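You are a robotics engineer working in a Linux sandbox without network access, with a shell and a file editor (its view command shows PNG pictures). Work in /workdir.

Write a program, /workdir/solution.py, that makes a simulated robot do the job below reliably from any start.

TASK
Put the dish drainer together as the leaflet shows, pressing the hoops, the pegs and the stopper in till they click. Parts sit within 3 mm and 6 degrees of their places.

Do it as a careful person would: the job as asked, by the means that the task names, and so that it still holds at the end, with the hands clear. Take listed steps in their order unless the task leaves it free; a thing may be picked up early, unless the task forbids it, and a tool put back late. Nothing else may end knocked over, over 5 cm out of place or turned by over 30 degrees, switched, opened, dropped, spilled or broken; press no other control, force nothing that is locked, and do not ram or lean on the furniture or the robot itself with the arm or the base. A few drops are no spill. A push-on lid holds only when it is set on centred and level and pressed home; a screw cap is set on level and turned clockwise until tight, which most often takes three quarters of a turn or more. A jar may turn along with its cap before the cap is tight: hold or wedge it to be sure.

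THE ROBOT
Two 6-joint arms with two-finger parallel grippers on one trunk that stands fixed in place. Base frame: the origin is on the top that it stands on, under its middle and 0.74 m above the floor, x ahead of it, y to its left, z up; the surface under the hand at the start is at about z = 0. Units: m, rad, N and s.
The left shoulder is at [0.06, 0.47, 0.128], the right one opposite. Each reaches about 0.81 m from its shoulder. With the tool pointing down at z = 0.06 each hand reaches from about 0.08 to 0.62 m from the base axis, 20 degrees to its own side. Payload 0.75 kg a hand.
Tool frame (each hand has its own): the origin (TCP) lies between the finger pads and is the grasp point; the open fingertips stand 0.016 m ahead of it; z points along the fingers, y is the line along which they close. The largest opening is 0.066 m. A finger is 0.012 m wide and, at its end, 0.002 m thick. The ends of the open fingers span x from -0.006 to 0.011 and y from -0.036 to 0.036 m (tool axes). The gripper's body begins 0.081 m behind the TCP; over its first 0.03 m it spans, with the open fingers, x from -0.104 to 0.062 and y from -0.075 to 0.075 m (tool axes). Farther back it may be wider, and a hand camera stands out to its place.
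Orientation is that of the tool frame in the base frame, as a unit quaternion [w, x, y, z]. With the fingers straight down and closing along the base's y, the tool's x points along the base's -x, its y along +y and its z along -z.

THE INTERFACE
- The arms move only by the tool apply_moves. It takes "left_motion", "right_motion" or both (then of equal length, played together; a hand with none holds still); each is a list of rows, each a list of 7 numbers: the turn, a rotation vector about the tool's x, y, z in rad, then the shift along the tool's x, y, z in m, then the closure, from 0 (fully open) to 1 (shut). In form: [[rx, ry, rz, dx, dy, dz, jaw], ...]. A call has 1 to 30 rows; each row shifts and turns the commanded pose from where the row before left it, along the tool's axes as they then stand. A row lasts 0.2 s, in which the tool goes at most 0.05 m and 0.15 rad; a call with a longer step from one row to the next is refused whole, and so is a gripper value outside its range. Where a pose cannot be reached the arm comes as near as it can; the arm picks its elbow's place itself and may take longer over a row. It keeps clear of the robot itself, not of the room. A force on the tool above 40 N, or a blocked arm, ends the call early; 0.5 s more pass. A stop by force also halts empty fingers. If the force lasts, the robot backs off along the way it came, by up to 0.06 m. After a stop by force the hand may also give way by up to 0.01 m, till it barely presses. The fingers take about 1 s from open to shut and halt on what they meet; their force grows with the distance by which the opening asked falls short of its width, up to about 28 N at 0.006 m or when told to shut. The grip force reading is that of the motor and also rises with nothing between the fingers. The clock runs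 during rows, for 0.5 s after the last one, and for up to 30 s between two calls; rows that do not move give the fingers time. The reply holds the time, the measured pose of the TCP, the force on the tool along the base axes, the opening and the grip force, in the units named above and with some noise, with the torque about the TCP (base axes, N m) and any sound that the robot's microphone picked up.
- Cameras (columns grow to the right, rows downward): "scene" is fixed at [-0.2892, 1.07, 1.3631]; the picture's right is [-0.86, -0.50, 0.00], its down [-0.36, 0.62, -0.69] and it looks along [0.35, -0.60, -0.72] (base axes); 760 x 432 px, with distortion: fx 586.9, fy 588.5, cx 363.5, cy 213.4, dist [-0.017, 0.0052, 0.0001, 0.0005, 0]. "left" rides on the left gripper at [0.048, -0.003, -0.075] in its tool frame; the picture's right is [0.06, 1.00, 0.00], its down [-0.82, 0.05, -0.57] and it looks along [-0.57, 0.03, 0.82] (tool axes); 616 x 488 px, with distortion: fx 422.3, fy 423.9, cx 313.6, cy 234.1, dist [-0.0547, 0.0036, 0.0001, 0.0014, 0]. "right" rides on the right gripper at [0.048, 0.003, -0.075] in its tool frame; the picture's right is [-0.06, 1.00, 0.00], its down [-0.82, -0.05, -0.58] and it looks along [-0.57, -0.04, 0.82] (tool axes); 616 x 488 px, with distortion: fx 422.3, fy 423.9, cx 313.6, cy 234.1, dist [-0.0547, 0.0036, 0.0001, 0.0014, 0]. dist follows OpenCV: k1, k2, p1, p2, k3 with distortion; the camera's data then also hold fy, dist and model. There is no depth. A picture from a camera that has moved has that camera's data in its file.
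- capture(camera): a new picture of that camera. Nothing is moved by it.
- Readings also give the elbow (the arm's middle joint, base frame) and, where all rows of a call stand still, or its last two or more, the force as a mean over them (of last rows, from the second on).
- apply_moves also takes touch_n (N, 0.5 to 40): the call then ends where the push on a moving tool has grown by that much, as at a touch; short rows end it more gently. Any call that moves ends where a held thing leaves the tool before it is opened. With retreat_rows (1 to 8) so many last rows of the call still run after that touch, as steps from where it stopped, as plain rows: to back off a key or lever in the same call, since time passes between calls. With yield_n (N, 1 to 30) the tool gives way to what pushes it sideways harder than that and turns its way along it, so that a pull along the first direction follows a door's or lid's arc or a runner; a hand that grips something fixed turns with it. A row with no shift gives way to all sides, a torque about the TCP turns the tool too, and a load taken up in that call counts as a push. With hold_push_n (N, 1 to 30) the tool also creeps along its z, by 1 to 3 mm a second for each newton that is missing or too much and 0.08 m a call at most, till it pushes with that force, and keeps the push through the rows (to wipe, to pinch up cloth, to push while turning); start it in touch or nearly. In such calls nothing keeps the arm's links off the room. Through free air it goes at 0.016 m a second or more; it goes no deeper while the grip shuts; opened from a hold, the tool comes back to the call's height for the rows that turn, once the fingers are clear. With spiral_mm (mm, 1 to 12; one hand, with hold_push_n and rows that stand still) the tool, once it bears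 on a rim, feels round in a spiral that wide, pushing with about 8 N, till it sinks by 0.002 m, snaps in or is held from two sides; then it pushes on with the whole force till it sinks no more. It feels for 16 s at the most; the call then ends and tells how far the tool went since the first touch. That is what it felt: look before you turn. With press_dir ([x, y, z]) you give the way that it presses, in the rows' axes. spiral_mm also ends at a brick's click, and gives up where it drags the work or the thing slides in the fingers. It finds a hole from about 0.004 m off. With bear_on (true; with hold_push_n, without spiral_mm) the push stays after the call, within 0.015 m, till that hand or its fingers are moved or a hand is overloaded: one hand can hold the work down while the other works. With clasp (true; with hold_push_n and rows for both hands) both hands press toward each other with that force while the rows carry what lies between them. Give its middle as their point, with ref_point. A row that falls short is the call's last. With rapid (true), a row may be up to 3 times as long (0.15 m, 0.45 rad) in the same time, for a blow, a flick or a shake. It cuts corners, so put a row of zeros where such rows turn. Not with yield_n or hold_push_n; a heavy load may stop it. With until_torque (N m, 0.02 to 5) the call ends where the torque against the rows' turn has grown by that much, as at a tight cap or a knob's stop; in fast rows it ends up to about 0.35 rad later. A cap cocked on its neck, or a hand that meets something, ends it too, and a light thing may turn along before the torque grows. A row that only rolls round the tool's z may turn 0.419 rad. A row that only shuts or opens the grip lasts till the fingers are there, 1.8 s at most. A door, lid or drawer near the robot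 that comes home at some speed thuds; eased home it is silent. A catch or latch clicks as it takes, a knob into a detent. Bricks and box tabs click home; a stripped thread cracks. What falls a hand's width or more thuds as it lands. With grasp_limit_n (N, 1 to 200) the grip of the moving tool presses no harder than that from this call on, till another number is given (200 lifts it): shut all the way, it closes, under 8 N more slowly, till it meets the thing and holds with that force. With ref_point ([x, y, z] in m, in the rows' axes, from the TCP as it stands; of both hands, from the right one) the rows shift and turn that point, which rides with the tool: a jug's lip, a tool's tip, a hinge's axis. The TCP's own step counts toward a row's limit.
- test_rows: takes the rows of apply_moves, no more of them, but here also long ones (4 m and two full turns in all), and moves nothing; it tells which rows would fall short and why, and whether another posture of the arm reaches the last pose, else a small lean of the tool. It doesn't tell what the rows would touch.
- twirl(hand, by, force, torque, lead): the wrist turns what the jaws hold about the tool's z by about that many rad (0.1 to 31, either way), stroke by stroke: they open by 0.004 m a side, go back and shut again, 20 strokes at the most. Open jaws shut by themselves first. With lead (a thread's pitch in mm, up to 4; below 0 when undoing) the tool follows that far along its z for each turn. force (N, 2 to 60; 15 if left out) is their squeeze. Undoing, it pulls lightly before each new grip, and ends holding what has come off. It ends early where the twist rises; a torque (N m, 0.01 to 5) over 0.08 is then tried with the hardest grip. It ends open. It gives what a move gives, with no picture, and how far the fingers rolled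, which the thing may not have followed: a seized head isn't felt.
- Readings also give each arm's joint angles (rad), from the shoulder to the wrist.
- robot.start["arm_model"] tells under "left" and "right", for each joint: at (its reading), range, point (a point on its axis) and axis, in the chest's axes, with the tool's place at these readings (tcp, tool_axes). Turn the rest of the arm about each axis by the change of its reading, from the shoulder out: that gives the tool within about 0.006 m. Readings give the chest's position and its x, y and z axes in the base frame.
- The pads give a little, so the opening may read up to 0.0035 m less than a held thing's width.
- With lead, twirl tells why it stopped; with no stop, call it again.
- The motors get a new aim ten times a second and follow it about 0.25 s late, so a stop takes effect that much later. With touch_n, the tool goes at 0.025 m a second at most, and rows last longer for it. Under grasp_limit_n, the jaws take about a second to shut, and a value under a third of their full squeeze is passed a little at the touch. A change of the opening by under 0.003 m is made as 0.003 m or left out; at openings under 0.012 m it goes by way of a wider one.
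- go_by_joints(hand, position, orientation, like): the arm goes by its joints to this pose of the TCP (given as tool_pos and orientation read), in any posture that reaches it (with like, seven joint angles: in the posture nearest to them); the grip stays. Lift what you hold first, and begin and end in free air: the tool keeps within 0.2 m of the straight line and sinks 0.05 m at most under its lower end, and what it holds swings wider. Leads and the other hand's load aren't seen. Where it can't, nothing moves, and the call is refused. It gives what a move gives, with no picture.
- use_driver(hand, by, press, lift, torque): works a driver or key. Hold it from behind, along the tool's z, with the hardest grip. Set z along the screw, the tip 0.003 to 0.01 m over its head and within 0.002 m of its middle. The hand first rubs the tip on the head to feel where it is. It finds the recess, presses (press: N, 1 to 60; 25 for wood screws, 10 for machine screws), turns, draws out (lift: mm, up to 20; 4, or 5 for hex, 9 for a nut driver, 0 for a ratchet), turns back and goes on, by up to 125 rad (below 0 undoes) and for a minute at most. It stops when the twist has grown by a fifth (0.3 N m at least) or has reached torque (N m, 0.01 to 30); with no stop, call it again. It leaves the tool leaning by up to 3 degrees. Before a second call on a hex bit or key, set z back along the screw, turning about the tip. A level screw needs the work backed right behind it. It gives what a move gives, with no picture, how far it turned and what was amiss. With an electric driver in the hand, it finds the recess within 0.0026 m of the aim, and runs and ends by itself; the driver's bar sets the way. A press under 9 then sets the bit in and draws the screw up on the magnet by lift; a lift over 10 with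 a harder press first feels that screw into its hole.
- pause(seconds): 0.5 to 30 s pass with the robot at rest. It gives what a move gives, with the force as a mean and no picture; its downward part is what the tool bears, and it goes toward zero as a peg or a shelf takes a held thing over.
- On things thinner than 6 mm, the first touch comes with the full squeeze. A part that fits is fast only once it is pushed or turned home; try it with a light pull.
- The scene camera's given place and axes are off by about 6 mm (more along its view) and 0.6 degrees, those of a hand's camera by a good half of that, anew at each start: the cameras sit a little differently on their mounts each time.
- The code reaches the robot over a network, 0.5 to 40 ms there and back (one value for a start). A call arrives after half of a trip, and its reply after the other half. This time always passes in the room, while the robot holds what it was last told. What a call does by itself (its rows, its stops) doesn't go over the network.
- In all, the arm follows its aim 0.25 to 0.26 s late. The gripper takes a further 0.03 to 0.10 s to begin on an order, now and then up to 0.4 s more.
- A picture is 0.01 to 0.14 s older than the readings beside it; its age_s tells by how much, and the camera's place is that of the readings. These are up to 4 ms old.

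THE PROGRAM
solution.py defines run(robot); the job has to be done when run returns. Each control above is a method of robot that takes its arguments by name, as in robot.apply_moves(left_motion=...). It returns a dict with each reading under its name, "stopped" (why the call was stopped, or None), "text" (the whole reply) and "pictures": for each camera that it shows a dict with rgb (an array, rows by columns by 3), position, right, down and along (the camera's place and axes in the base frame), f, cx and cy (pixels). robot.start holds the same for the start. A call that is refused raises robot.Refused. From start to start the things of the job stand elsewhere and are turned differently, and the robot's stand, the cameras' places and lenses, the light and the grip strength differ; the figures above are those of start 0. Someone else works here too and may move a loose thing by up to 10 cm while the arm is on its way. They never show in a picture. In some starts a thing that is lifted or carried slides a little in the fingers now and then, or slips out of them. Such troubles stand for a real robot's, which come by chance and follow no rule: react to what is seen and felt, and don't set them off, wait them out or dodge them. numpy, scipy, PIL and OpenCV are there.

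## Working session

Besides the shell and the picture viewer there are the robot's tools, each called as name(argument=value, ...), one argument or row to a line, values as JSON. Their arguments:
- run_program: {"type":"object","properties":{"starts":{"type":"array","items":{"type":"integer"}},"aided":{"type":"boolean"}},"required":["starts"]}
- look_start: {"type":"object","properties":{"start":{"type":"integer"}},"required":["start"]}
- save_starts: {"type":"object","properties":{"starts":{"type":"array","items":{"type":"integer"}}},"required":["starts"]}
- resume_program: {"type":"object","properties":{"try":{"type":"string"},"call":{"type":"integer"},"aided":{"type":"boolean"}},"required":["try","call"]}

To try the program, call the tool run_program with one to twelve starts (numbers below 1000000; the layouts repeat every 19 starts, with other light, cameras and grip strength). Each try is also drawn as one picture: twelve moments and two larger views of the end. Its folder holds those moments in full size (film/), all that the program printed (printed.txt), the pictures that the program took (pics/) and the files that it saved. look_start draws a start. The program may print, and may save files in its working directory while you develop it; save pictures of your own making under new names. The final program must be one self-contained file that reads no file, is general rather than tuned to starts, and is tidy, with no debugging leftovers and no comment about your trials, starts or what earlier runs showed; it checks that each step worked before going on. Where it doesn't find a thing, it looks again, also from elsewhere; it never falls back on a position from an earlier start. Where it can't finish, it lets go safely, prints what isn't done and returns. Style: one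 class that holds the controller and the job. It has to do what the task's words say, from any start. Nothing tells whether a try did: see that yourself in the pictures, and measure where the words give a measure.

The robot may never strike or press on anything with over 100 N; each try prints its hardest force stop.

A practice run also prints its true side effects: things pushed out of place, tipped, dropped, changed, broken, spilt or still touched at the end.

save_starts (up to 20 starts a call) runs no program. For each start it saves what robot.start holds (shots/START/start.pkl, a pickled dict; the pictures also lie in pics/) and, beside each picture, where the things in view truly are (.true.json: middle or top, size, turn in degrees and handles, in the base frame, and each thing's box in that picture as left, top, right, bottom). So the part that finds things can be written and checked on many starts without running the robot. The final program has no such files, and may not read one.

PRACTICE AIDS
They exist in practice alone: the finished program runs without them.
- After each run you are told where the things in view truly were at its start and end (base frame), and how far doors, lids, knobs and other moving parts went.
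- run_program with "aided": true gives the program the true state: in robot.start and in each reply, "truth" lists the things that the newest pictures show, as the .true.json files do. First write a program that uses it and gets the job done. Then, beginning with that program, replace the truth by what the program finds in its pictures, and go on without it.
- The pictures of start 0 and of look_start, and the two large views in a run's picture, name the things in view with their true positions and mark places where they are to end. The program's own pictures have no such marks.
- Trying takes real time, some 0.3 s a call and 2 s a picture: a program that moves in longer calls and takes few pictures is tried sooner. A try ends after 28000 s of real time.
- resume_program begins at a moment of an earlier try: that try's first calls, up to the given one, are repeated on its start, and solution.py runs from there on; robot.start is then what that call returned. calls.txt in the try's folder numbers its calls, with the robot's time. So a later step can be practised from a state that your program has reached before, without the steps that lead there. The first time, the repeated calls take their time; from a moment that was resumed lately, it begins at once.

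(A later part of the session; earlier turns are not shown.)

View /workdir/runs/005_start0/film.png

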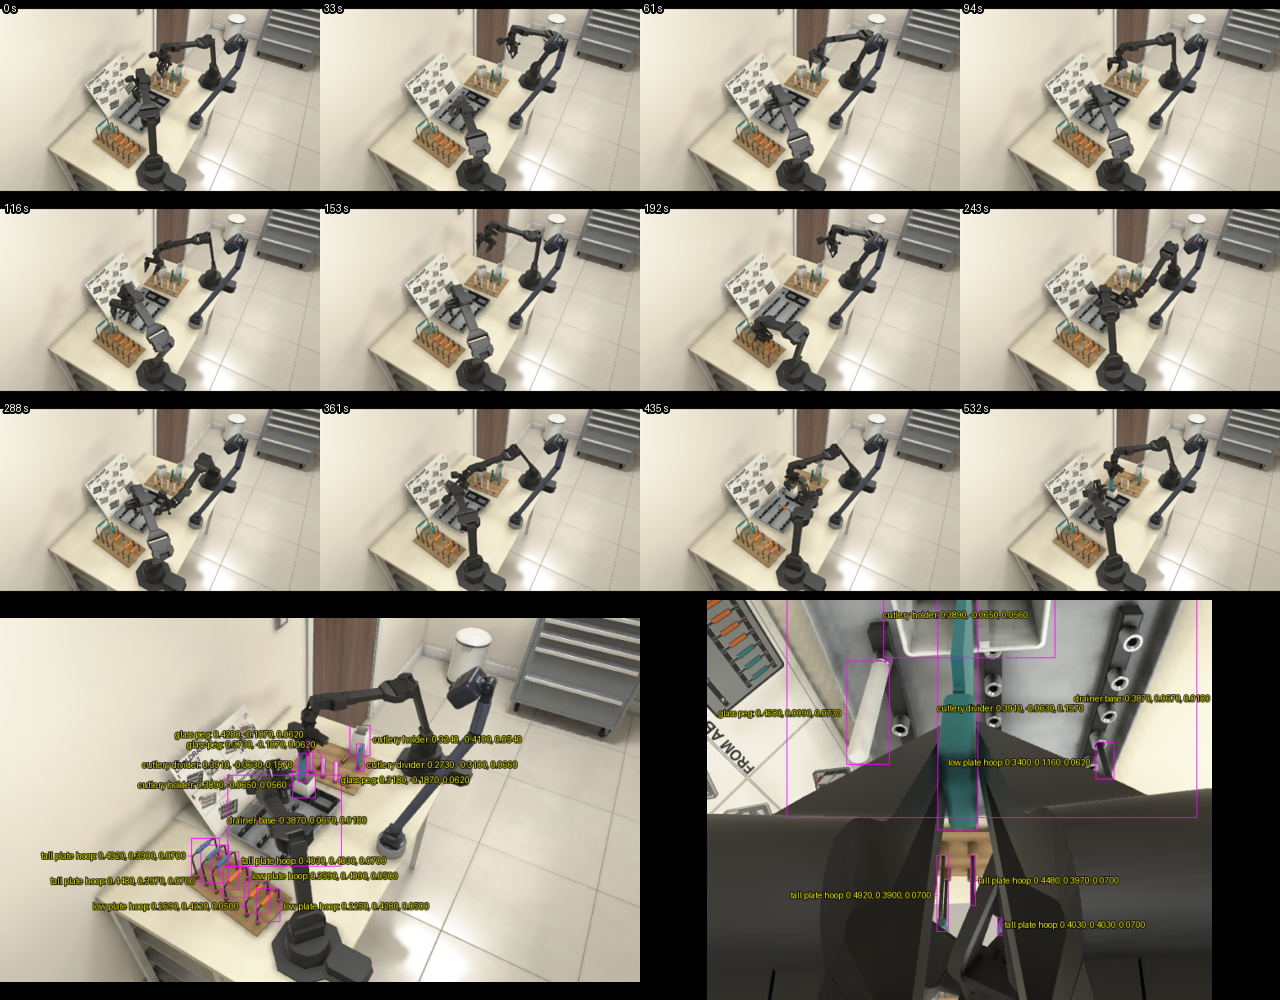

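```bash
cd /workdir && ls && wc -l src/*.py dev/*.py && cat src/a_geo.py
```

```text
_lib.py
an1.py
an2.py
an3.py
build.py
dev
holders.pkl
kin.py
m1.py
m2.py
m3.py
m4.py
m5.py
m6.py
m7.py
m8.py
m9.py
mock.py
mont.py
o1.txt
o2.txt
off.py
old
pf.py
pics
runs
shots
solution.py
src
start0
t3.py
t4.py
t5.py
t6.py
t7.py
t7d.py
truth19.pkl
v
  231 src/a_geo.py
  170 src/b_shape.py
  132 src/c_parts.py
  130 src/c_plus.py
  222 src/d_vision.py
  326 src/f_job.py
  131 src/g_find.py
  161 src/h_hands.py
   30 dev/e1.py
   40 dev/e2.py
   36 dev/rec.py
 1609 total
"""Assembles the dish drainer with two arms and their hand cameras."""

import itertools
from types import SimpleNamespace as Record

import cv2
import numpy as np
from scipy.ndimage import minimum_filter1d
from scipy.optimize import approx_fprime, least_squares
from scipy.sparse.csgraph import dijkstra
from scipy.spatial.distance import cdist
from scipy.spatial.transform import Rotation

MM = 1e-3
DEG = np.pi / 180
EX, EY, EZ = np.eye(3)
DOWN = np.diag([-1.0, 1.0, -1.0])
HANDS = ("left", "right")


# ------------------------------------------------------------------ geometry
# Poses are 4 x 4 matrices. Most helpers also take stacks of them.

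def mm(*values):
    return np.array(values, float) * MM


def length(v):
    return np.linalg.norm(v, axis=-1)


def unit(v):
    return v / np.maximum(length(v), 1e-12)[..., None]


def rot(v):
    """Rotation matrix of a rotation vector."""
    return Rotation.from_rotvec(v).as_matrix()


def rotvec(R):
    return Rotation.from_matrix(R).as_rotvec()


def about(axis, angle):
    """Rotation matrix of a turn about axis 0, 1 or 2."""
    i, j = (axis + 1) % 3, (axis + 2) % 3
    R = np.zeros(np.shape(angle) + (3, 3))
    R[..., axis, axis] = 1
    R[..., i, i] = R[..., j, j] = np.cos(angle)
    R[..., j, i] = np.sin(angle)
    R[..., i, j] = -R[..., j, i]
    return R


def pose(R=np.eye(3), p=(0, 0, 0)):
    M = np.zeros(np.broadcast_shapes(np.shape(R)[:-2], np.shape(p)[:-1]) + (4, 4))
    M[..., :3, :3], M[..., :3, 3], M[..., 3, 3] = R, p, 1
    return M


def shift(p):
    return pose(p=p)


def upright(x, y, z, yaw):
    return pose(about(2, yaw), (x, y, z))


def inv(M):
    R = M[..., :3, :3].swapaxes(-1, -2)
    return pose(R, -(R @ M[..., :3, 3:])[..., 0])


def at(M, P):
    """Where a point, or a list of points, given in the frame M lies."""
    if np.ndim(P) == 1:
        return M[..., :3, :3] @ P + M[..., :3, 3]
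    return P @ M[..., :3, :3].swapaxes(-1, -2) + M[..., None, :3, 3]


def yaw_of(M):
    return np.arctan2(M[1, 0] - M[0, 1], M[0, 0] + M[1, 1])


def angle_between(a, b):
    return np.arccos(np.clip(np.sum(a * b, -1), -1, 1))


def wrap(a, period=2 * np.pi):
    return (a + period / 2) % period - period / 2


def nudge(M, d):
    """M moved by d[:3] and turned about its own origin by d[3:], both in the outer axes."""
    return pose(rot(d[..., 3:]) @ M[..., :3, :3], M[..., :3, 3] + d[..., :3])


def gap(A, B):
    """The nudge that takes B to A."""
    turn = rotvec(A[..., :3, :3] @ B[..., :3, :3].swapaxes(-1, -2))
    return np.concatenate([A[..., :3, 3] - B[..., :3, 3], turn], -1)


def turn_onto(a, b):
    """The smallest rotation that takes direction a to direction b."""
    c = np.cross(a, b)
    axis = unit(c) if length(c) > 1e-9 else unit(np.cross(a, (0.6, 0.64, 0.48)))
    return rot(axis * np.arctan2(length(c), np.dot(a, b)))


def stiffness(position, angle):
    """Information matrix of a pose with these spreads (m and rad; one value or three)."""
    return np.diag(np.r_[np.ones(3) * position, np.ones(3) * angle] ** -2.0)


def grid(centre, reach, step):
    """Points round `centre`, out to `reach` (one value for x and y, or three)."""
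    reach = np.r_[reach, reach, 0] if np.isscalar(reach) else reach
    axes = [c + np.arange(-(r // step), r // step + 0.5) * step for c, r in zip(centre, reach)]
    return np.stack(np.meshgrid(*axes), -1).reshape(-1, 3)


# ------------------------------------------------------------------ the arms

SHOULDER = {"left": shift((0.06, 0.47, 0.128)), "right": shift((0.06, -0.47, 0.128))}
UPPER_ARM, FOREARM, WRIST = np.array([0.06, 0.0, 0.3]), 0.3, 0.1997
JOINT_LOW = np.array([-2.3, -1.3, 0.42, -2.3, 0.3, -2.86])
JOINT_HIGH = np.array([2.3, 1.12, 2.7, 2.3, 2.08, 2.86])
JOINT_SWEEP = np.array([0.45, 0.45, 0.35, 0.2, 0.22, 0.1])
OPEN = 0.066

# Balls (x, y, z, radius) in the tool's frame that fill a finger of the shut hand, and its body.
FINGER_BALLS = np.array([mm(x, y, z, r) for xs, y, z, r in (
    ((-2, 2.5, 7), 1.5, 14.8, 1.8), ((-3.5, 2.5, 8), 3.4, 9, 2.7), ((-5, 2.3, 9), 5.2, 2, 3.7),
    ((-7, 1.5, 10), 7.4, -6, 5), ((-9, 1, 11), 10, -16, 6.6), ((-11, 0, 12), 13.2, -28, 8.6),
    ((-14, 0, 15), 17, -42, 11.2), ((-9, 11), 18, -59, 13)) for x in xs])
BODY_BALLS = np.vstack(
    [mm(x, y, -86, 16) for x in (-12, 12) for y in range(-62, 63, 25)]
    + [mm(52, 0, -82, 14), mm(36, 0, -94, 15), mm(-80, 9, -114, 28), mm(-80, -9, -114, 28),
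       mm(-42, 0, -115, 25), mm(0, 0, -122, 34), mm(0, 0, -160, 42)])


def read_tool(reply, hand):
    quaternion = np.roll(reply[hand + "_orientation"], -1)
    return pose(Rotation.from_quat(quaternion).as_matrix(), reply[hand + "_tool_pos"])


def chain(root, q):
    """The tool's pose, the six joint axes and a point on each; `root` is the shoulder's pose."""
    waist = root[:3, :3] @ about(2, q[..., 0])
    elbow = root[:3, 3] + waist @ about(1, q[..., 1]) @ UPPER_ARM
    fore = waist @ about(1, q[..., 1] + q[..., 2])
    wrist = elbow + FOREARM * fore[..., 2]
    bent = fore @ about(2, q[..., 3]) @ about(1, q[..., 4])
    axes = [waist[..., 2], waist[..., 1], waist[..., 1], fore[..., 2], bent[..., 1], bent[..., 2]]
    spots = [root[:3, 3] + 0 * elbow] * 2 + [elbow] + [wrist] * 3
    tool = pose(bent @ about(2, q[..., 5]), wrist + WRIST * bent[..., 2])
    return tool, np.stack(axes, -2), np.stack(spots, -2)


def tool_at(root, q):
    return chain(root, q)[0]


def jacobian(root, q, point):
    """Nudge of a frame at `point` that rides on the tool, for each joint's turn."""
    _, axes, spots = chain(root, q)
    return np.c_[np.cross(axes, point - spots), axes].T


def solve_joints(root, M):
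    """Joint angles for a tool pose; the arm is stretched toward a pose beyond its reach."""
    M = inv(root) @ M
    w = M[..., :3, 3] - WRIST * M[..., :3, 2]
    upper, crank = length(UPPER_ARM), np.arctan2(UPPER_ARM[0], UPPER_ARM[2])
    cosine = (length(w) ** 2 - upper ** 2 - FOREARM ** 2) / (2 * upper * FOREARM)
    bend = np.arccos(np.clip(cosine, -1, 1))
    waist = np.arctan2(w[..., 1], w[..., 0])
    lean = (np.arctan2(length(w[..., :2]), w[..., 2]) - crank
            - np.arctan2(FOREARM * np.sin(bend), upper + FOREARM * np.cos(bend)))
    W = about(1, -lean - bend - crank) @ about(2, -waist) @ M[..., :3, :3]
    return np.stack([waist, lean, bend + crank, np.arctan2(W[..., 1, 2], W[..., 0, 2]),
                     np.arccos(np.clip(W[..., 2, 2], -1, 1)),
                     np.arctan2(W[..., 2, 1], -W[..., 2, 0])], -1)


def joint_room(q):
    """How far the joints are from their limits; below zero they are beyond."""
    return np.minimum(q - JOINT_LOW, JOINT_HIGH - q).min(-1)


def joint_distance(a, b):
    """Roughly how far the hand travels between two postures."""
    return length((a - b) * JOINT_SWEEP)


def placed(M, balls):
    """Balls given in the frame M."""
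    P = at(M, balls[..., :3])
    return np.concatenate([P, np.broadcast_to(balls[..., 3:], P.shape[:-1] + (1,))], -1)


def hand_balls(opening):
    sides = np.repeat((0.5, -0.5, 0), (len(FINGER_BALLS), len(FINGER_BALLS), len(BODY_BALLS)))
    return (np.vstack([FINGER_BALLS, FINGER_BALLS * (1, -1, 1, 1), BODY_BALLS])
            + np.multiply.outer(opening, np.outer(sides, (0, 1, 0, 0))))


def link_balls(root, q):
    """Balls that fill the forearm, from the wrist back, and the upper arm."""
    spots = chain(root, q)[2]
    shoulder, elbow, wrist = (spots[..., k:k + 1, :] for k in (1, 2, 3))
    t = np.linspace(0, 1, 8)[:, None]
    P = np.concatenate([wrist + t * (elbow - wrist), elbow + t[1:5] * (shoulder - elbow)], -2)
    radius = mm(42, 36, 34, 34, 36, 36, 38, 48, 45, 42, 42, 42)[:, None]
    return np.concatenate([P, np.broadcast_to(radius, P.shape[:-1] + (1,))], -1)


def ball_gaps(A, B):
    """For each ball of A, the gap to the nearest ball of B."""
    flat = A.reshape(-1, 4)
    return ((cdist(flat[:, :3], B[:, :3]) - B[:, 3]).min(1) - flat[:, 3]).reshape(A.shape[:-1])


def cheapest_way(cost):
    """The nodes on the cheapest way from node 0 to node 1."""
    before, way = dijkstra(cost, indices=1, return_predecessors=True)[1], [0]
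    while way[-1] != 1:
        way.append(int(before[way[-1]]))
    return way
```

```bash
cd /workdir && cat src/b_shape.py src/c_parts.py
```

```text
# ------------------------------------------------------------------ shapes
# A shape is a set of edge points, which the cameras look for, and of solids (boxes and
# cylinders), which hide edges and which the hands keep clear of.

GREY, WHITE, RED, TEAL, ORANGE = range(5)
TINTS = np.array([[0.3, 0.45, 0.25], [-0.3, 0.2, 1.1], [1.0, -1.0, 0.0],
                  [-1.3, 0.6, 0.7], [1.1, -0.7, -0.4]], np.float32)


def points(P, tangent, face, other_face, inside, tint, radius=0.0):
    """Edge points between two faces; `inside` is 1 where the thing is brighter in the tint
    than what lies around it and -1 where it is darker. With a second face the edge counts
    only as an outline; with a radius the points lie on the axis of a round bar."""
    rows = np.zeros((len(P), 15))
    rows[:, :3], rows[:, 3:6], rows[:, 6:9], rows[:, 9:12] = P, tangent, face, other_face
    rows[:, 12:] = inside, tint, radius
    return [("edge", rows)]


def between(a, b, n):
    return a + np.outer((np.arange(n) + 0.5) / max(n, 1), b - a)


def box(lo, hi):
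    return [("solid", (shift((lo + hi) / 2), np.abs(hi - lo) / 2, False))]


def tube(a, b, radius):
    half = np.array([radius, radius, length(b - a) / 2])
    return [("solid", (pose(turn_onto(EZ, unit(b - a)), (a + b) / 2), half, True))]


def ring(centre, radius, n, inside, tint, face=0 * EZ):
    a = (np.arange(n) + 0.5) * 2 * np.pi / n
    out = np.c_[np.cos(a), np.sin(a), 0 * a]
    return points(centre + radius * out, np.cross(EZ, out), out, face, inside, tint)


def bar(a, b, radius, n, inside, tint):
    """A round bar with its two outlines."""
    P, along = between(a, b, n), unit(b - a)
    return (points(P, along, 0, 0, inside, tint, radius)
            + points(P, -along, 0, 0, inside, tint, radius) + tube(a, b, radius))


def frame(centre, half, n, inside, tint, face=0 * EZ, cut=1 * MM):
    """A level rectangle, less `cut` at the corners; n points along x and along y."""
    items = []
    for k, side in itertools.product((0, 1), (1, -1)):
        out, along = side * np.eye(3)[k], np.eye(3)[1 - k]
        middle, reach = centre + out * half[k], along * (half[1 - k] - cut)
        items += points(between(middle - reach, middle + reach, n[1 - k]), along, out, face,
                        inside, tint)
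    return items


def outline(lo, hi, n, inside, tint, bevel=0.0):
    """The twelve edges of a box; n points along x, y and z."""
    items, centre, half, E = [], (lo + hi) / 2, (hi - lo) / 2, np.eye(3)
    for k, s, t in itertools.product(range(3), (1, -1), (1, -1)):
        i, j = (k + 1) % 3, (k + 2) % 3
        middle = centre + s * E[i] * (half[i] - bevel) + t * E[j] * (half[j] - bevel)
        reach = E[k] * (half[k] - 2 * bevel)
        items += points(between(middle - reach, middle + reach, n[k]), E[k], s * E[i], t * E[j],
                        inside, tint)
    return items


def walls(centre, half, height, thick):
    """The four walls of an open box that stands on `centre`."""
    items = []
    for k, side in itertools.product((0, 1), (1, -1)):
        lo, hi = np.r_[-half, 0.0], np.r_[half, height]
        lo[k], hi[k] = side * half[k], side * (half[k] - thick)
        items += box(centre + lo, centre + hi)
    return items


def shape(items, plain=False):
    """A plain shape is of one colour, so that its edges do not show against itself."""
    solids = [item for kind, item in items if kind == "solid"]
    edges = [item for kind, item in items if kind == "edge"]
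    return Record(edges=np.vstack([np.zeros((0, 15))] + edges), plain=plain,
                  poses=np.array([s[0] for s in solids]).reshape(-1, 4, 4),
                  half=np.array([s[1] for s in solids]).reshape(-1, 3),
                  round=np.array([s[2] for s in solids], bool))


def gather(things, balls=np.zeros((0, 4))):
    """The solids of (shape, pose) pairs, and some balls, as one obstacle."""
    things = list(things) + [(shape([]), np.eye(4))]
    return Record(poses=np.concatenate([M @ s.poses for s, M in things]),
                  half=np.concatenate([s.half for s, _ in things]),
                  round=np.concatenate([s.round for s, _ in things]), balls=balls)


def in_solids(solids, P):
    """The points in each solid's own frame: solids by points by 3."""
    return (P[None] - solids.poses[:, None, :3, 3]) @ solids.poses[:, :3, :3]


def solid_gaps(solids, balls, most=0.05):
    """For each ball, the gap to the nearest solid, or `most` if it is wider."""
    flat = balls.reshape(-1, 4)
    gaps = np.full(len(flat), most)
    near = cdist(solids.poses[:, :3, 3], flat[:, :3]) - flat[:, 3]
    s, b = np.nonzero(near < length(solids.half)[:, None] + most)
    L = np.abs(np.einsum("ni,nij->nj", flat[b, :3] - solids.poses[s, :3, 3],
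                         solids.poses[s, :3, :3]))
    k = solids.round[s]
    L[k, 0] = np.hypot(L[k, 0], L[k, 1])
    L -= solids.half[s]
    L[k, 1] = -1
    np.minimum.at(gaps, b, length(np.maximum(L, 0)) + np.minimum(L.max(1), 0) - flat[b, 3])
    return gaps.reshape(balls.shape[:-1])


def hidden(solids, eye, P, grow):
    """Which of the points the solids, grown by `grow`, hide from the eye."""
    if not len(solids.half) or not len(P):
        return np.zeros(len(P), bool)
    o = in_solids(solids, eye[None])
    d = (P - eye)[None] @ solids.poses[:, :3, :3]
    d[np.abs(d) < 1e-9] = 1e-9
    half = np.maximum(solids.half + grow, 1e-5)[:, None]
    t0, t1 = (-half - o) / d, (half - o) / d
    near, far = np.minimum(t0, t1).max(2), np.maximum(t0, t1).min(2)
    k = solids.round
    a, b = np.sum(d[k, :, :2] ** 2, 2), np.sum(d[k, :, :2] * o[k, :, :2], 2)
    root = np.sqrt(np.maximum(b * b - a * (np.sum(o[k, :, :2] ** 2, 2) - half[k, :, 0] ** 2), 0))
    near[k], far[k] = np.maximum(near[k], (-b - root) / a), np.minimum(far[k], (-b + root) / a)
    return ((near < far) & (near < 1) & (far > 0)).any(0)


def behind_balls(balls, eye, P):
    """Which of the points the balls hide from the eye."""
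    far, centre = length(P - eye), balls[:, :3] - eye
    along = unit(P - eye) @ centre.T
    inside = np.sum(centre ** 2, 1) - along ** 2 < balls[:, 3] ** 2
    return (inside & (along > 0) & (along < far[:, None] + balls[:, 3])).any(1)


def edges_from(form, eye):
    """Edge points and outward directions for an eye in the shape's frame, and which count."""
    E = form.edges
    P, out = E[:, :3].copy(), E[:, 6:9] + E[:, 9:12]
    w = eye - P
    counts = np.sum(w * E[:, 6:9], 1) * np.sum(w * E[:, 9:12], 1) <= 0
    k = E[:, 14] > 0
    along, radius = E[k, 3:6], E[k, 14:]
    w = w[k] - np.sum(w[k] * along, 1, keepdims=True) * along
    ratio = np.minimum(radius / np.maximum(length(w), 1e-9)[:, None], 0.99)
    out[k] = ratio * unit(w) + np.sqrt(1 - ratio ** 2) * np.cross(along, unit(w))
    P[k] += radius * out[k]
    return P, out, counts


def visible_edges(form, eye, among=None):
    """Numbers, places and outward directions of the edge points that show from the eye."""
    P, out, counts = edges_from(form, eye)
    k = np.flatnonzero(counts if among is None else counts & among(P))
    if form.plain:
        ray = unit(P[k] - eye)
        aside = unit(out[k] - np.sum(out[k] * ray, 1, keepdims=True) * ray)
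        k = k[~hidden(form, eye, P[k] + 1.2 * MM * aside + 0.2 * ray, 0.0)]
    else:
        k = k[~hidden(form, eye, P[k], -0.5 * MM)]
    return k, P[k], out[k]


# ------------------------------------------------------------------ the kit
# The base's frame: x along its rails toward the pockets, y toward the pegs, z up; its origin
# lies BASE_LEVEL over the table. A part's frame lies in its middle, with z up when it is seated.

BASE_LEVEL = 2 * MM
PEG_SOCKETS = [mm(-145 + 66 * i, 85, 31.7) for i in range(4)]
HOOP_SOCKETS = [mm(-150 + 35 * i, -50, 30.7) for i in range(7)]
DRAIN = mm(135, 93, 13.3)
POCKETS = [mm(133.3, 13, 5), mm(133.3, -77.2, 5)]
POCKET_TOP = 36 * MM
BASE_HALF = mm(180, 130)


def socket(top, foot, radius, bore, n):
    return (tube(np.r_[top[:2], foot], top - mm(0, 0, 2), radius)
            + ring(top, radius, n + 4, 1, GREY) + ring(top - mm(0, 0, 1.3), bore, n, -1, GREY))


def base_shape():
    items = []
    for first, last, y in ((-167.1, 75.1, 85), (-165, 75, 0), (-165, 75, -100)):
        centre, half = mm((first + last) / 2, y, 0), mm((last - first) / 2, 7.45)
        items += box(centre - np.r_[half, 0], centre + np.r_[half, 16.8 * MM])
        items += frame(centre + mm(0, 0, 16.8), half, (28, 2), -1, GREY, EZ)
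        items += frame(centre + mm(0, 0, 5.2), half, (28, 2), -1, GREY, -EZ)
    for top in PEG_SOCKETS:
        items += socket(top, 16 * MM, 7.3 * MM, 4.12 * MM, 12)
    for top, side in itertools.product(HOOP_SOCKETS, (50, -50)):
        items += socket(top + mm(0, side, 0), 16 * MM, 6.9 * MM, 3.07 * MM, 10)
    items += socket(DRAIN, 0, 14.5 * MM, 9.03 * MM, 20)
    for floor in POCKETS:
        items += walls(floor, mm(30.9, 39.5), POCKET_TOP - floor[2], 2 * MM)
        items += frame(floor + mm(0, 0, 31), mm(30.9, 39.5), (8, 10), -1, GREY, EZ)
        items += frame(floor + mm(0, 0, 0.2), mm(30.9, 39.5), (8, 10), -1, GREY, -EZ)
        items += frame(floor + mm(0, 0, 0.2), mm(28.9, 37.5), (8, 10), 1, GREY)
    items += frame(mm(0, 0, 22), mm(177.4, 127.3), (24, 18), -1, GREY, cut=20 * MM)
    items += walls(mm(0, 0, 0), BASE_HALF, 21.5 * MM, 2.2 * MM)
    return shape(items + box(np.r_[-BASE_HALF, 0], np.r_[BASE_HALF, 4.5 * MM]))


def drum(low, high, radius, n, m, inside, tint):
    """An upright cylinder with n points on each side and m round each end."""
    low, high = mm(0, 0, low), mm(0, 0, high)
    return (bar(low + mm(0, 0, 0.3), high - mm(0, 0, 0.3), radius * MM, n, inside, tint)
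            + ring(low, radius * MM, m, inside, tint, -EZ)
            + ring(high, radius * MM, m, inside, tint, EZ))


def block(lo, hi, n, inside, tint, bevel=0.0):
    return box(lo, hi) + outline(lo, hi, n, inside, tint, bevel)


def peg_shape():
    return shape(drum(-38, 49.5, 6.55, 18, 12, 1, WHITE) + drum(49.5, 52.5, 4.7, 0, 8, 1, WHITE)
                 + drum(-52.5, -38, 3.9, 3, 8, 1, WHITE), plain=True)


def hoop_shape(height, tint):
    top, turn = height / 2 - 6, np.linspace(0, np.pi / 2, 5)
    items = block(mm(-6, -27.2, top - 6), mm(6, 27.2, top + 6), (3, 10, 3), 1, tint, 0.45 * MM)
    for side in (1, -1):
        corner = mm(0, 36, top - 14) + 14 * MM * np.c_[0 * turn, np.cos(turn), np.sin(turn)]
        wire = np.vstack([mm(0, 50, -height / 2), corner, mm(0, 27.2, top)]) * (1, side, 1)
        for a, b in zip(wire, wire[1:]):
            items += bar(a, b, 2.68 * MM, int(length(b - a) / 0.005), -1, GREY)
    return shape(items, plain=True)


def holder_shape():
    half, rim = mm(27, 36), mm(0, 0, 47.5)
    items = walls(-rim, half, 95 * MM, 3 * MM) + box(mm(-27, -36, -47.5), mm(27, 36, -44.5))
    items += outline(np.r_[-half, 0] - rim, np.r_[half, 0] + rim, (8, 10, 12), 0, WHITE, 0.55 * MM)
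    items += frame(rim, half - 3 * MM, (8, 10), -1, GREY, cut=3 * MM)
    for x, y in itertools.product((22, -22), (5.15, -5.15)):
        items += box(mm(x - 2, y - 2.85, -44.5), mm(x + 2, y + 2.85, 47.5))
        items += frame(rim + mm(x, y, 0), mm(2, 2.85), (1, 2), 1, GREY)
    return shape(items)


def divider_shape():
    return shape(block(mm(-23.3, -1.6, -57), mm(23.3, 1.6, 33.2), (8, 1, 16), 1, TEAL, 0.1 * MM)
                 + block(mm(-14.5, -4, 35), mm(14.5, 4, 57), (8, 2, 6), 1, TEAL, 0.4 * MM),
                 plain=True)


def stopper_shape():
    return shape(drum(-15.5, -6.8, 8.75, 3, 16, 1, RED) + drum(-6.8, -3.6, 13.7, 1, 28, 1, RED)
                 + drum(-3.6, 17, 6.85, 6, 16, 1, RED), plain=True)


def board_shape(half, collars, radius, height, more=()):
    items = block(np.r_[-half, 0], np.r_[half, BOARD_TOP], (24, 18, 0), -1, WHITE)
    for x, y in collars:
        items += tube(mm(x, y, 9), mm(x, y, height), radius * MM)
        items += ring(mm(x, y, height), radius * MM, 6, 1, GREY)
    return shape(items + list(more))


def leaflet_shape():
    """The leaning leaflet with the space behind it; its frame lies at the middle of its foot."""
    lean, items = pose(about(1, 28.8 * DEG), mm(0, 0, 3)), []
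    corners = at(lean, mm(0, -210, 0, 0, 210, 0, 0, 210, 300, 0, -210, 300).reshape(-1, 3))
    for a, b in zip(corners, np.roll(corners, -1, 0)):
        items += points(between(a, b, 30), unit(b - a), np.cross(unit(b - a), lean[:3, 0]), 0, 0, WHITE)
    return shape(items + [("solid", (lean @ shift(mm(40, 0, 150)), mm(40, 210, 150), False))]
                 + box(mm(165, -900, 0), mm(400, 900, 900)))


BOARD_TOP = 8.7 * MM
BASE = base_shape()
LEAFLET = leaflet_shape()
TRAY = board_shape(mm(150, 115), [(x, 88) for x in range(-110, 56, 55)], 10, 21,
                   box(mm(-107, -55, 9), mm(-93, -15, 24)) + box(mm(-37, -55, 9), mm(-23, -15, 24)))
RACK = board_shape(mm(160, 85), itertools.product(range(-135, 136, 45), (50, -50)), 8, 31)
STAND = shape(box(mm(-300, -900, -100), mm(900, 900, 0)) + tube(mm(0, 0, 0), mm(0, 0, 900), 50 * MM)
              + tube(mm(60, 470, 0), mm(60, 470, 25), 120 * MM)
              + tube(mm(60, 470, 0), mm(60, 470, 160), 70 * MM)
              + tube(mm(60, -470, 0), mm(60, -470, 25), 120 * MM)
              + tube(mm(60, -470, 0), mm(60, -470, 160), 70 * MM))
UNSEEN = shape(box(mm(120, -550, 0), mm(700, 550, 135)) + box(mm(520, -350, 0), mm(800, 350, 300)))


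def unseen_beside(base):
    """The space round the base that may be taken up before it has been looked at."""
    corners = at(base, np.array([(x, y, 0) for x in (-1, 1) for y in (-1, 1)]) * np.r_[BASE_HALF, 0])
    (_, right, _), (far, left, _) = corners.min(0), corners.max(0) + 0.015
    return shape(box(np.array([0.12, left, 0]), mm(700, 550, 135))
                 + box(mm(120, -550, 0), np.array([0.7, right - 0.015, 0.125]))
                 + box(np.array([far, -0.35, 0]), mm(800, 350, 135))
                 + box(np.array([far + 0.06, -0.35, 0]), mm(800, 350, 300)))
```

```bash
cd /workdir && cat src/c_plus.py
```

```text
# ------------------------------------------------------------------ grips and seats

JAW_ROOM = 10 * MM
STAND_OFF = 0.055


def grips(width, spots, closing, approach, tilts, depths=(0,), cost=0.0, setting=0.0):
    """Ways to hold a part, in its frame: the pads close on a spot that lies `depth` (mm) ahead
    of the grasp point, with the approach tilted about the closing line. `setting` is what it
    costs more to seat the part by that grip."""
    found = []
    for spot, tilt, depth, side in itertools.product(spots, tilts, depths, (1, -1)):
        y, z = side * closing, rot(closing * tilt * DEG) @ approach
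        tool = pose(np.c_[np.cross(y, z), y, z], mm(*spot) - z * depth * MM) @ shift(mm(-1.5, 0, 0))
        found.append((tool, width * MM, cost + 0.03 * abs(depth), setting))
    return found


def fill(form, radius):
    """Balls that fill a shape's solids."""
    balls = []
    for M, half in zip(form.poses, form.half):
        axes = [np.linspace(radius - h, h - radius, int(h / radius + 1.4)) if h > radius else [0]
                for h in half]
        balls += [np.r_[at(M, np.array(p)), radius] for p in itertools.product(*axes)]
    return np.array(balls)


def part_kind(name, form, balls, symmetry, feet, ways):
    """`feet` are the points that enter the seat first."""
    tools, widths, costs, setting = (np.array(column) for column in zip(*ways))
    reaching = tools[:, None] @ shift(np.outer((0, -0.01, -0.025), EZ))
    hands = placed(reaching, hand_balls(widths + 5 * MM)[:, None])
    free = solid_gaps(form, hands).min((1, 2)) > 0.5 * MM
    return Record(name=name, form=form, balls=balls, feet=mm(*feet).reshape(-1, 3),
                  turns=pose(about(2, np.arange(symmetry) * 2 * np.pi / symmetry)),
                  tools=tools[free], widths=widths[free], costs=costs[free], setting=setting[free],
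                  openings=np.minimum(widths[free] + JAW_ROOM, OPEN), passes={})


def peg_kind():
    form, tilts = peg_shape(), (0, 15, 30, 45, 60, 75, 90, 110, 135)
    return part_kind("peg", form, fill(form, 6.6 * MM), 18, (0, 0, -52.5),
                     grips(13, [(0, 0, 40)], EY, -EZ, tilts)
                     + grips(13, [(0, 0, 15), (0, 0, -10)], EY, -EZ, tilts[2:], (0,), 0.05, 0.1)
                     + grips(13, [(0, 0, -28)], EY, -EZ, (60, 90, 120, 150), (0,), 0.1, np.inf)
                     + grips(13, [(0, 0, z) for z in (38, 10, -22)], EY, -EZ, range(45, 136, 15),
                             (10.5,), 0, 0.2))


def hoop_kind(name, height, tint):
    form, top, tilts = hoop_shape(height, tint), height / 2 - 6, range(-75, 76, 15)
    return part_kind(name, form, fill(form, 5 * MM), 2, (0, 50, -height / 2, 0, -50, -height / 2),
                     grips(12, [(0, 0, top)], EX, -EZ, tilts, (2, 9))
                     + grips(12, [(0, 19, top)], EX, -EZ, range(-90, 46, 15), (2,), 0.15, np.inf)
                     + grips(12, [(0, -19, top)], EX, -EZ, range(-45, 91, 15), (2,), 0.15, np.inf)
                     + grips(5.4, [(0, 50, 0)], EX, -EY, range(-30, 61, 30), (3,), 0.6, np.inf)
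                     + grips(12, [(0, y, top) for y in (0, 18, -18)], EZ, EX, range(-45, 46, 15),
                             (11,), 0.1, np.inf))


def holder_kind():
    feet = [c for x in (27, -27) for y in (36, -36) for c in (x, y, -47.5)]
    solid = shape(box(mm(-27, -36, -47.5), mm(27, 36, 47.5)))
    return part_kind("holder", holder_shape(), fill(solid, 11 * MM), 2, feet,
                     grips(54, [(0, 0, 28)], EX, -EZ, range(-75, 76, 15))
                     + grips(54, [(0, 20, 28), (0, 20, 0), (0, 20, -28)], EX, -EY,
                             range(-45, 76, 15), (0,), 0.15, 0.1)
                     + grips(3, [(0, 34.5, 38)], EY, -EZ, range(-45, 46, 15), (0, 6), 0.5, 0.2))


def divider_kind():
    form = divider_shape()
    return part_kind("divider", form, fill(form, 5 * MM), 2, (23.3, 0, -57, -23.3, 0, -57),
                     grips(8, [(0, 0, 47)], EY, -EZ, range(-75, 76, 15), (5,))
                     + grips(3.2, [(12, 0, z) for z in (12, -15, -42)], EY, -EX, range(-45, 46, 15),
                             (2,), 0.2, np.inf)
                     + grips(29, [(0, 0, 46)], EX, EY, range(-45, 46, 15), (12.5,), 0.1, np.inf))


def stopper_kind():
    return part_kind("stopper", stopper_shape(), mm(0, 0, -6, 15, 0, 0, 10, 10).reshape(-1, 4), 18,
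                     (0, 0, -17),
                     grips(13.7, [(0, 0, 9)], EY, -EZ, range(0, 126, 15), (0, 4, 7, 10))
                     + grips(27.5, [(0, 0, -5)], EY, -EZ, range(0, 181, 15), (5, 10), 0.1, np.inf)
                     + grips(27.5, [(0, 0, -9)], EY, -EZ, range(60, 121, 15), (5, 10), 0.15, np.inf)
                     + grips(34, [(0, 0, 0)], EZ, EX, (0,), (9, 12), 0.3, np.inf))


PEG, HOLDER, DIVIDER, STOPPER = peg_kind(), holder_kind(), divider_kind(), stopper_kind()
LOW_HOOP, TALL_HOOP = hoop_kind("low hoop", 82, ORANGE), hoop_kind("tall hoop", 122, TEAL)

# Where parts wait on the tray and on the rack.
STANDS = {"tray": [(PEG, upright(*mm(x, 88, 61.5), 0)) for x in range(-110, 56, 55)]
          + [(DIVIDER, upright(*mm(x, -35, 66), 90 * DEG)) for x in (-100, -30)],
          "rack": [(kind, upright(*mm(x, 0, z), 0)) for x in range(-135, 136, 45)
                   for kind, z in ((LOW_HOOP, 50), (TALL_HOOP, 70))]}


def leaflet_steps():
    """The seats in the leaflet's order. A seat has a mouth, where the part's feet enter, and a
    depth by which they sink; a divider's seat lies in the frame of the holder that takes it."""
    def seat(kind, mouth, depth, clicks=True, host=None):
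        return Record(kind=kind, depth=depth * MM, clicks=clicks, host=host, part=None, done=False,
                      place=shift(mouth - EZ * (kind.feet[0, 2] + depth * MM)))

    holders = [seat(HOLDER, floor + mm(0, 0, 31), 31, False) for floor in POCKETS]
    return ([[seat(STOPPER, DRAIN, 10)], [seat(PEG, top, 14) for top in PEG_SOCKETS],
             [seat(LOW_HOOP, top, 14) for top in HOOP_SOCKETS[3:]],
             [seat(TALL_HOOP, top, 14) for top in HOOP_SOCKETS[:3]], holders,
             [seat(DIVIDER, mm(0, 0, 47.5), 92, False, holder) for holder in holders]])


def passing_costs(kind, tool, width):
    """For each turn of a part and each grip, what it costs the other hand to take the part that
    way from a hand at `tool`."""
    key = tool.round(4).tobytes()
    if key not in kind.passes:
        takers = kind.turns[:, None] @ kind.tools
        costs = np.full(takers.shape[:2], np.inf)
        t, g = np.nonzero(takers[..., :3, 2] @ tool[:3, 2] < np.cos(62 * DEG))
        giver = placed(tool, hand_balls(width + JAW_ROOM / 2))
        gaps = ball_gaps(placed(takers[t, g], hand_balls(kind.openings[g])), giver)
        fingers, body = np.split(gaps, [2 * len(FINGER_BALLS)], 1)
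        gaps = np.minimum(fingers.min(1), body.min(1) - 6 * MM)
        costs[t, g] = np.where(gaps > 1.5 * MM, 1 + 0.8 * np.exp(-gaps / 0.006), np.inf)
        kind.passes[key] = costs + kind.costs
    return kind.passes[key]
```

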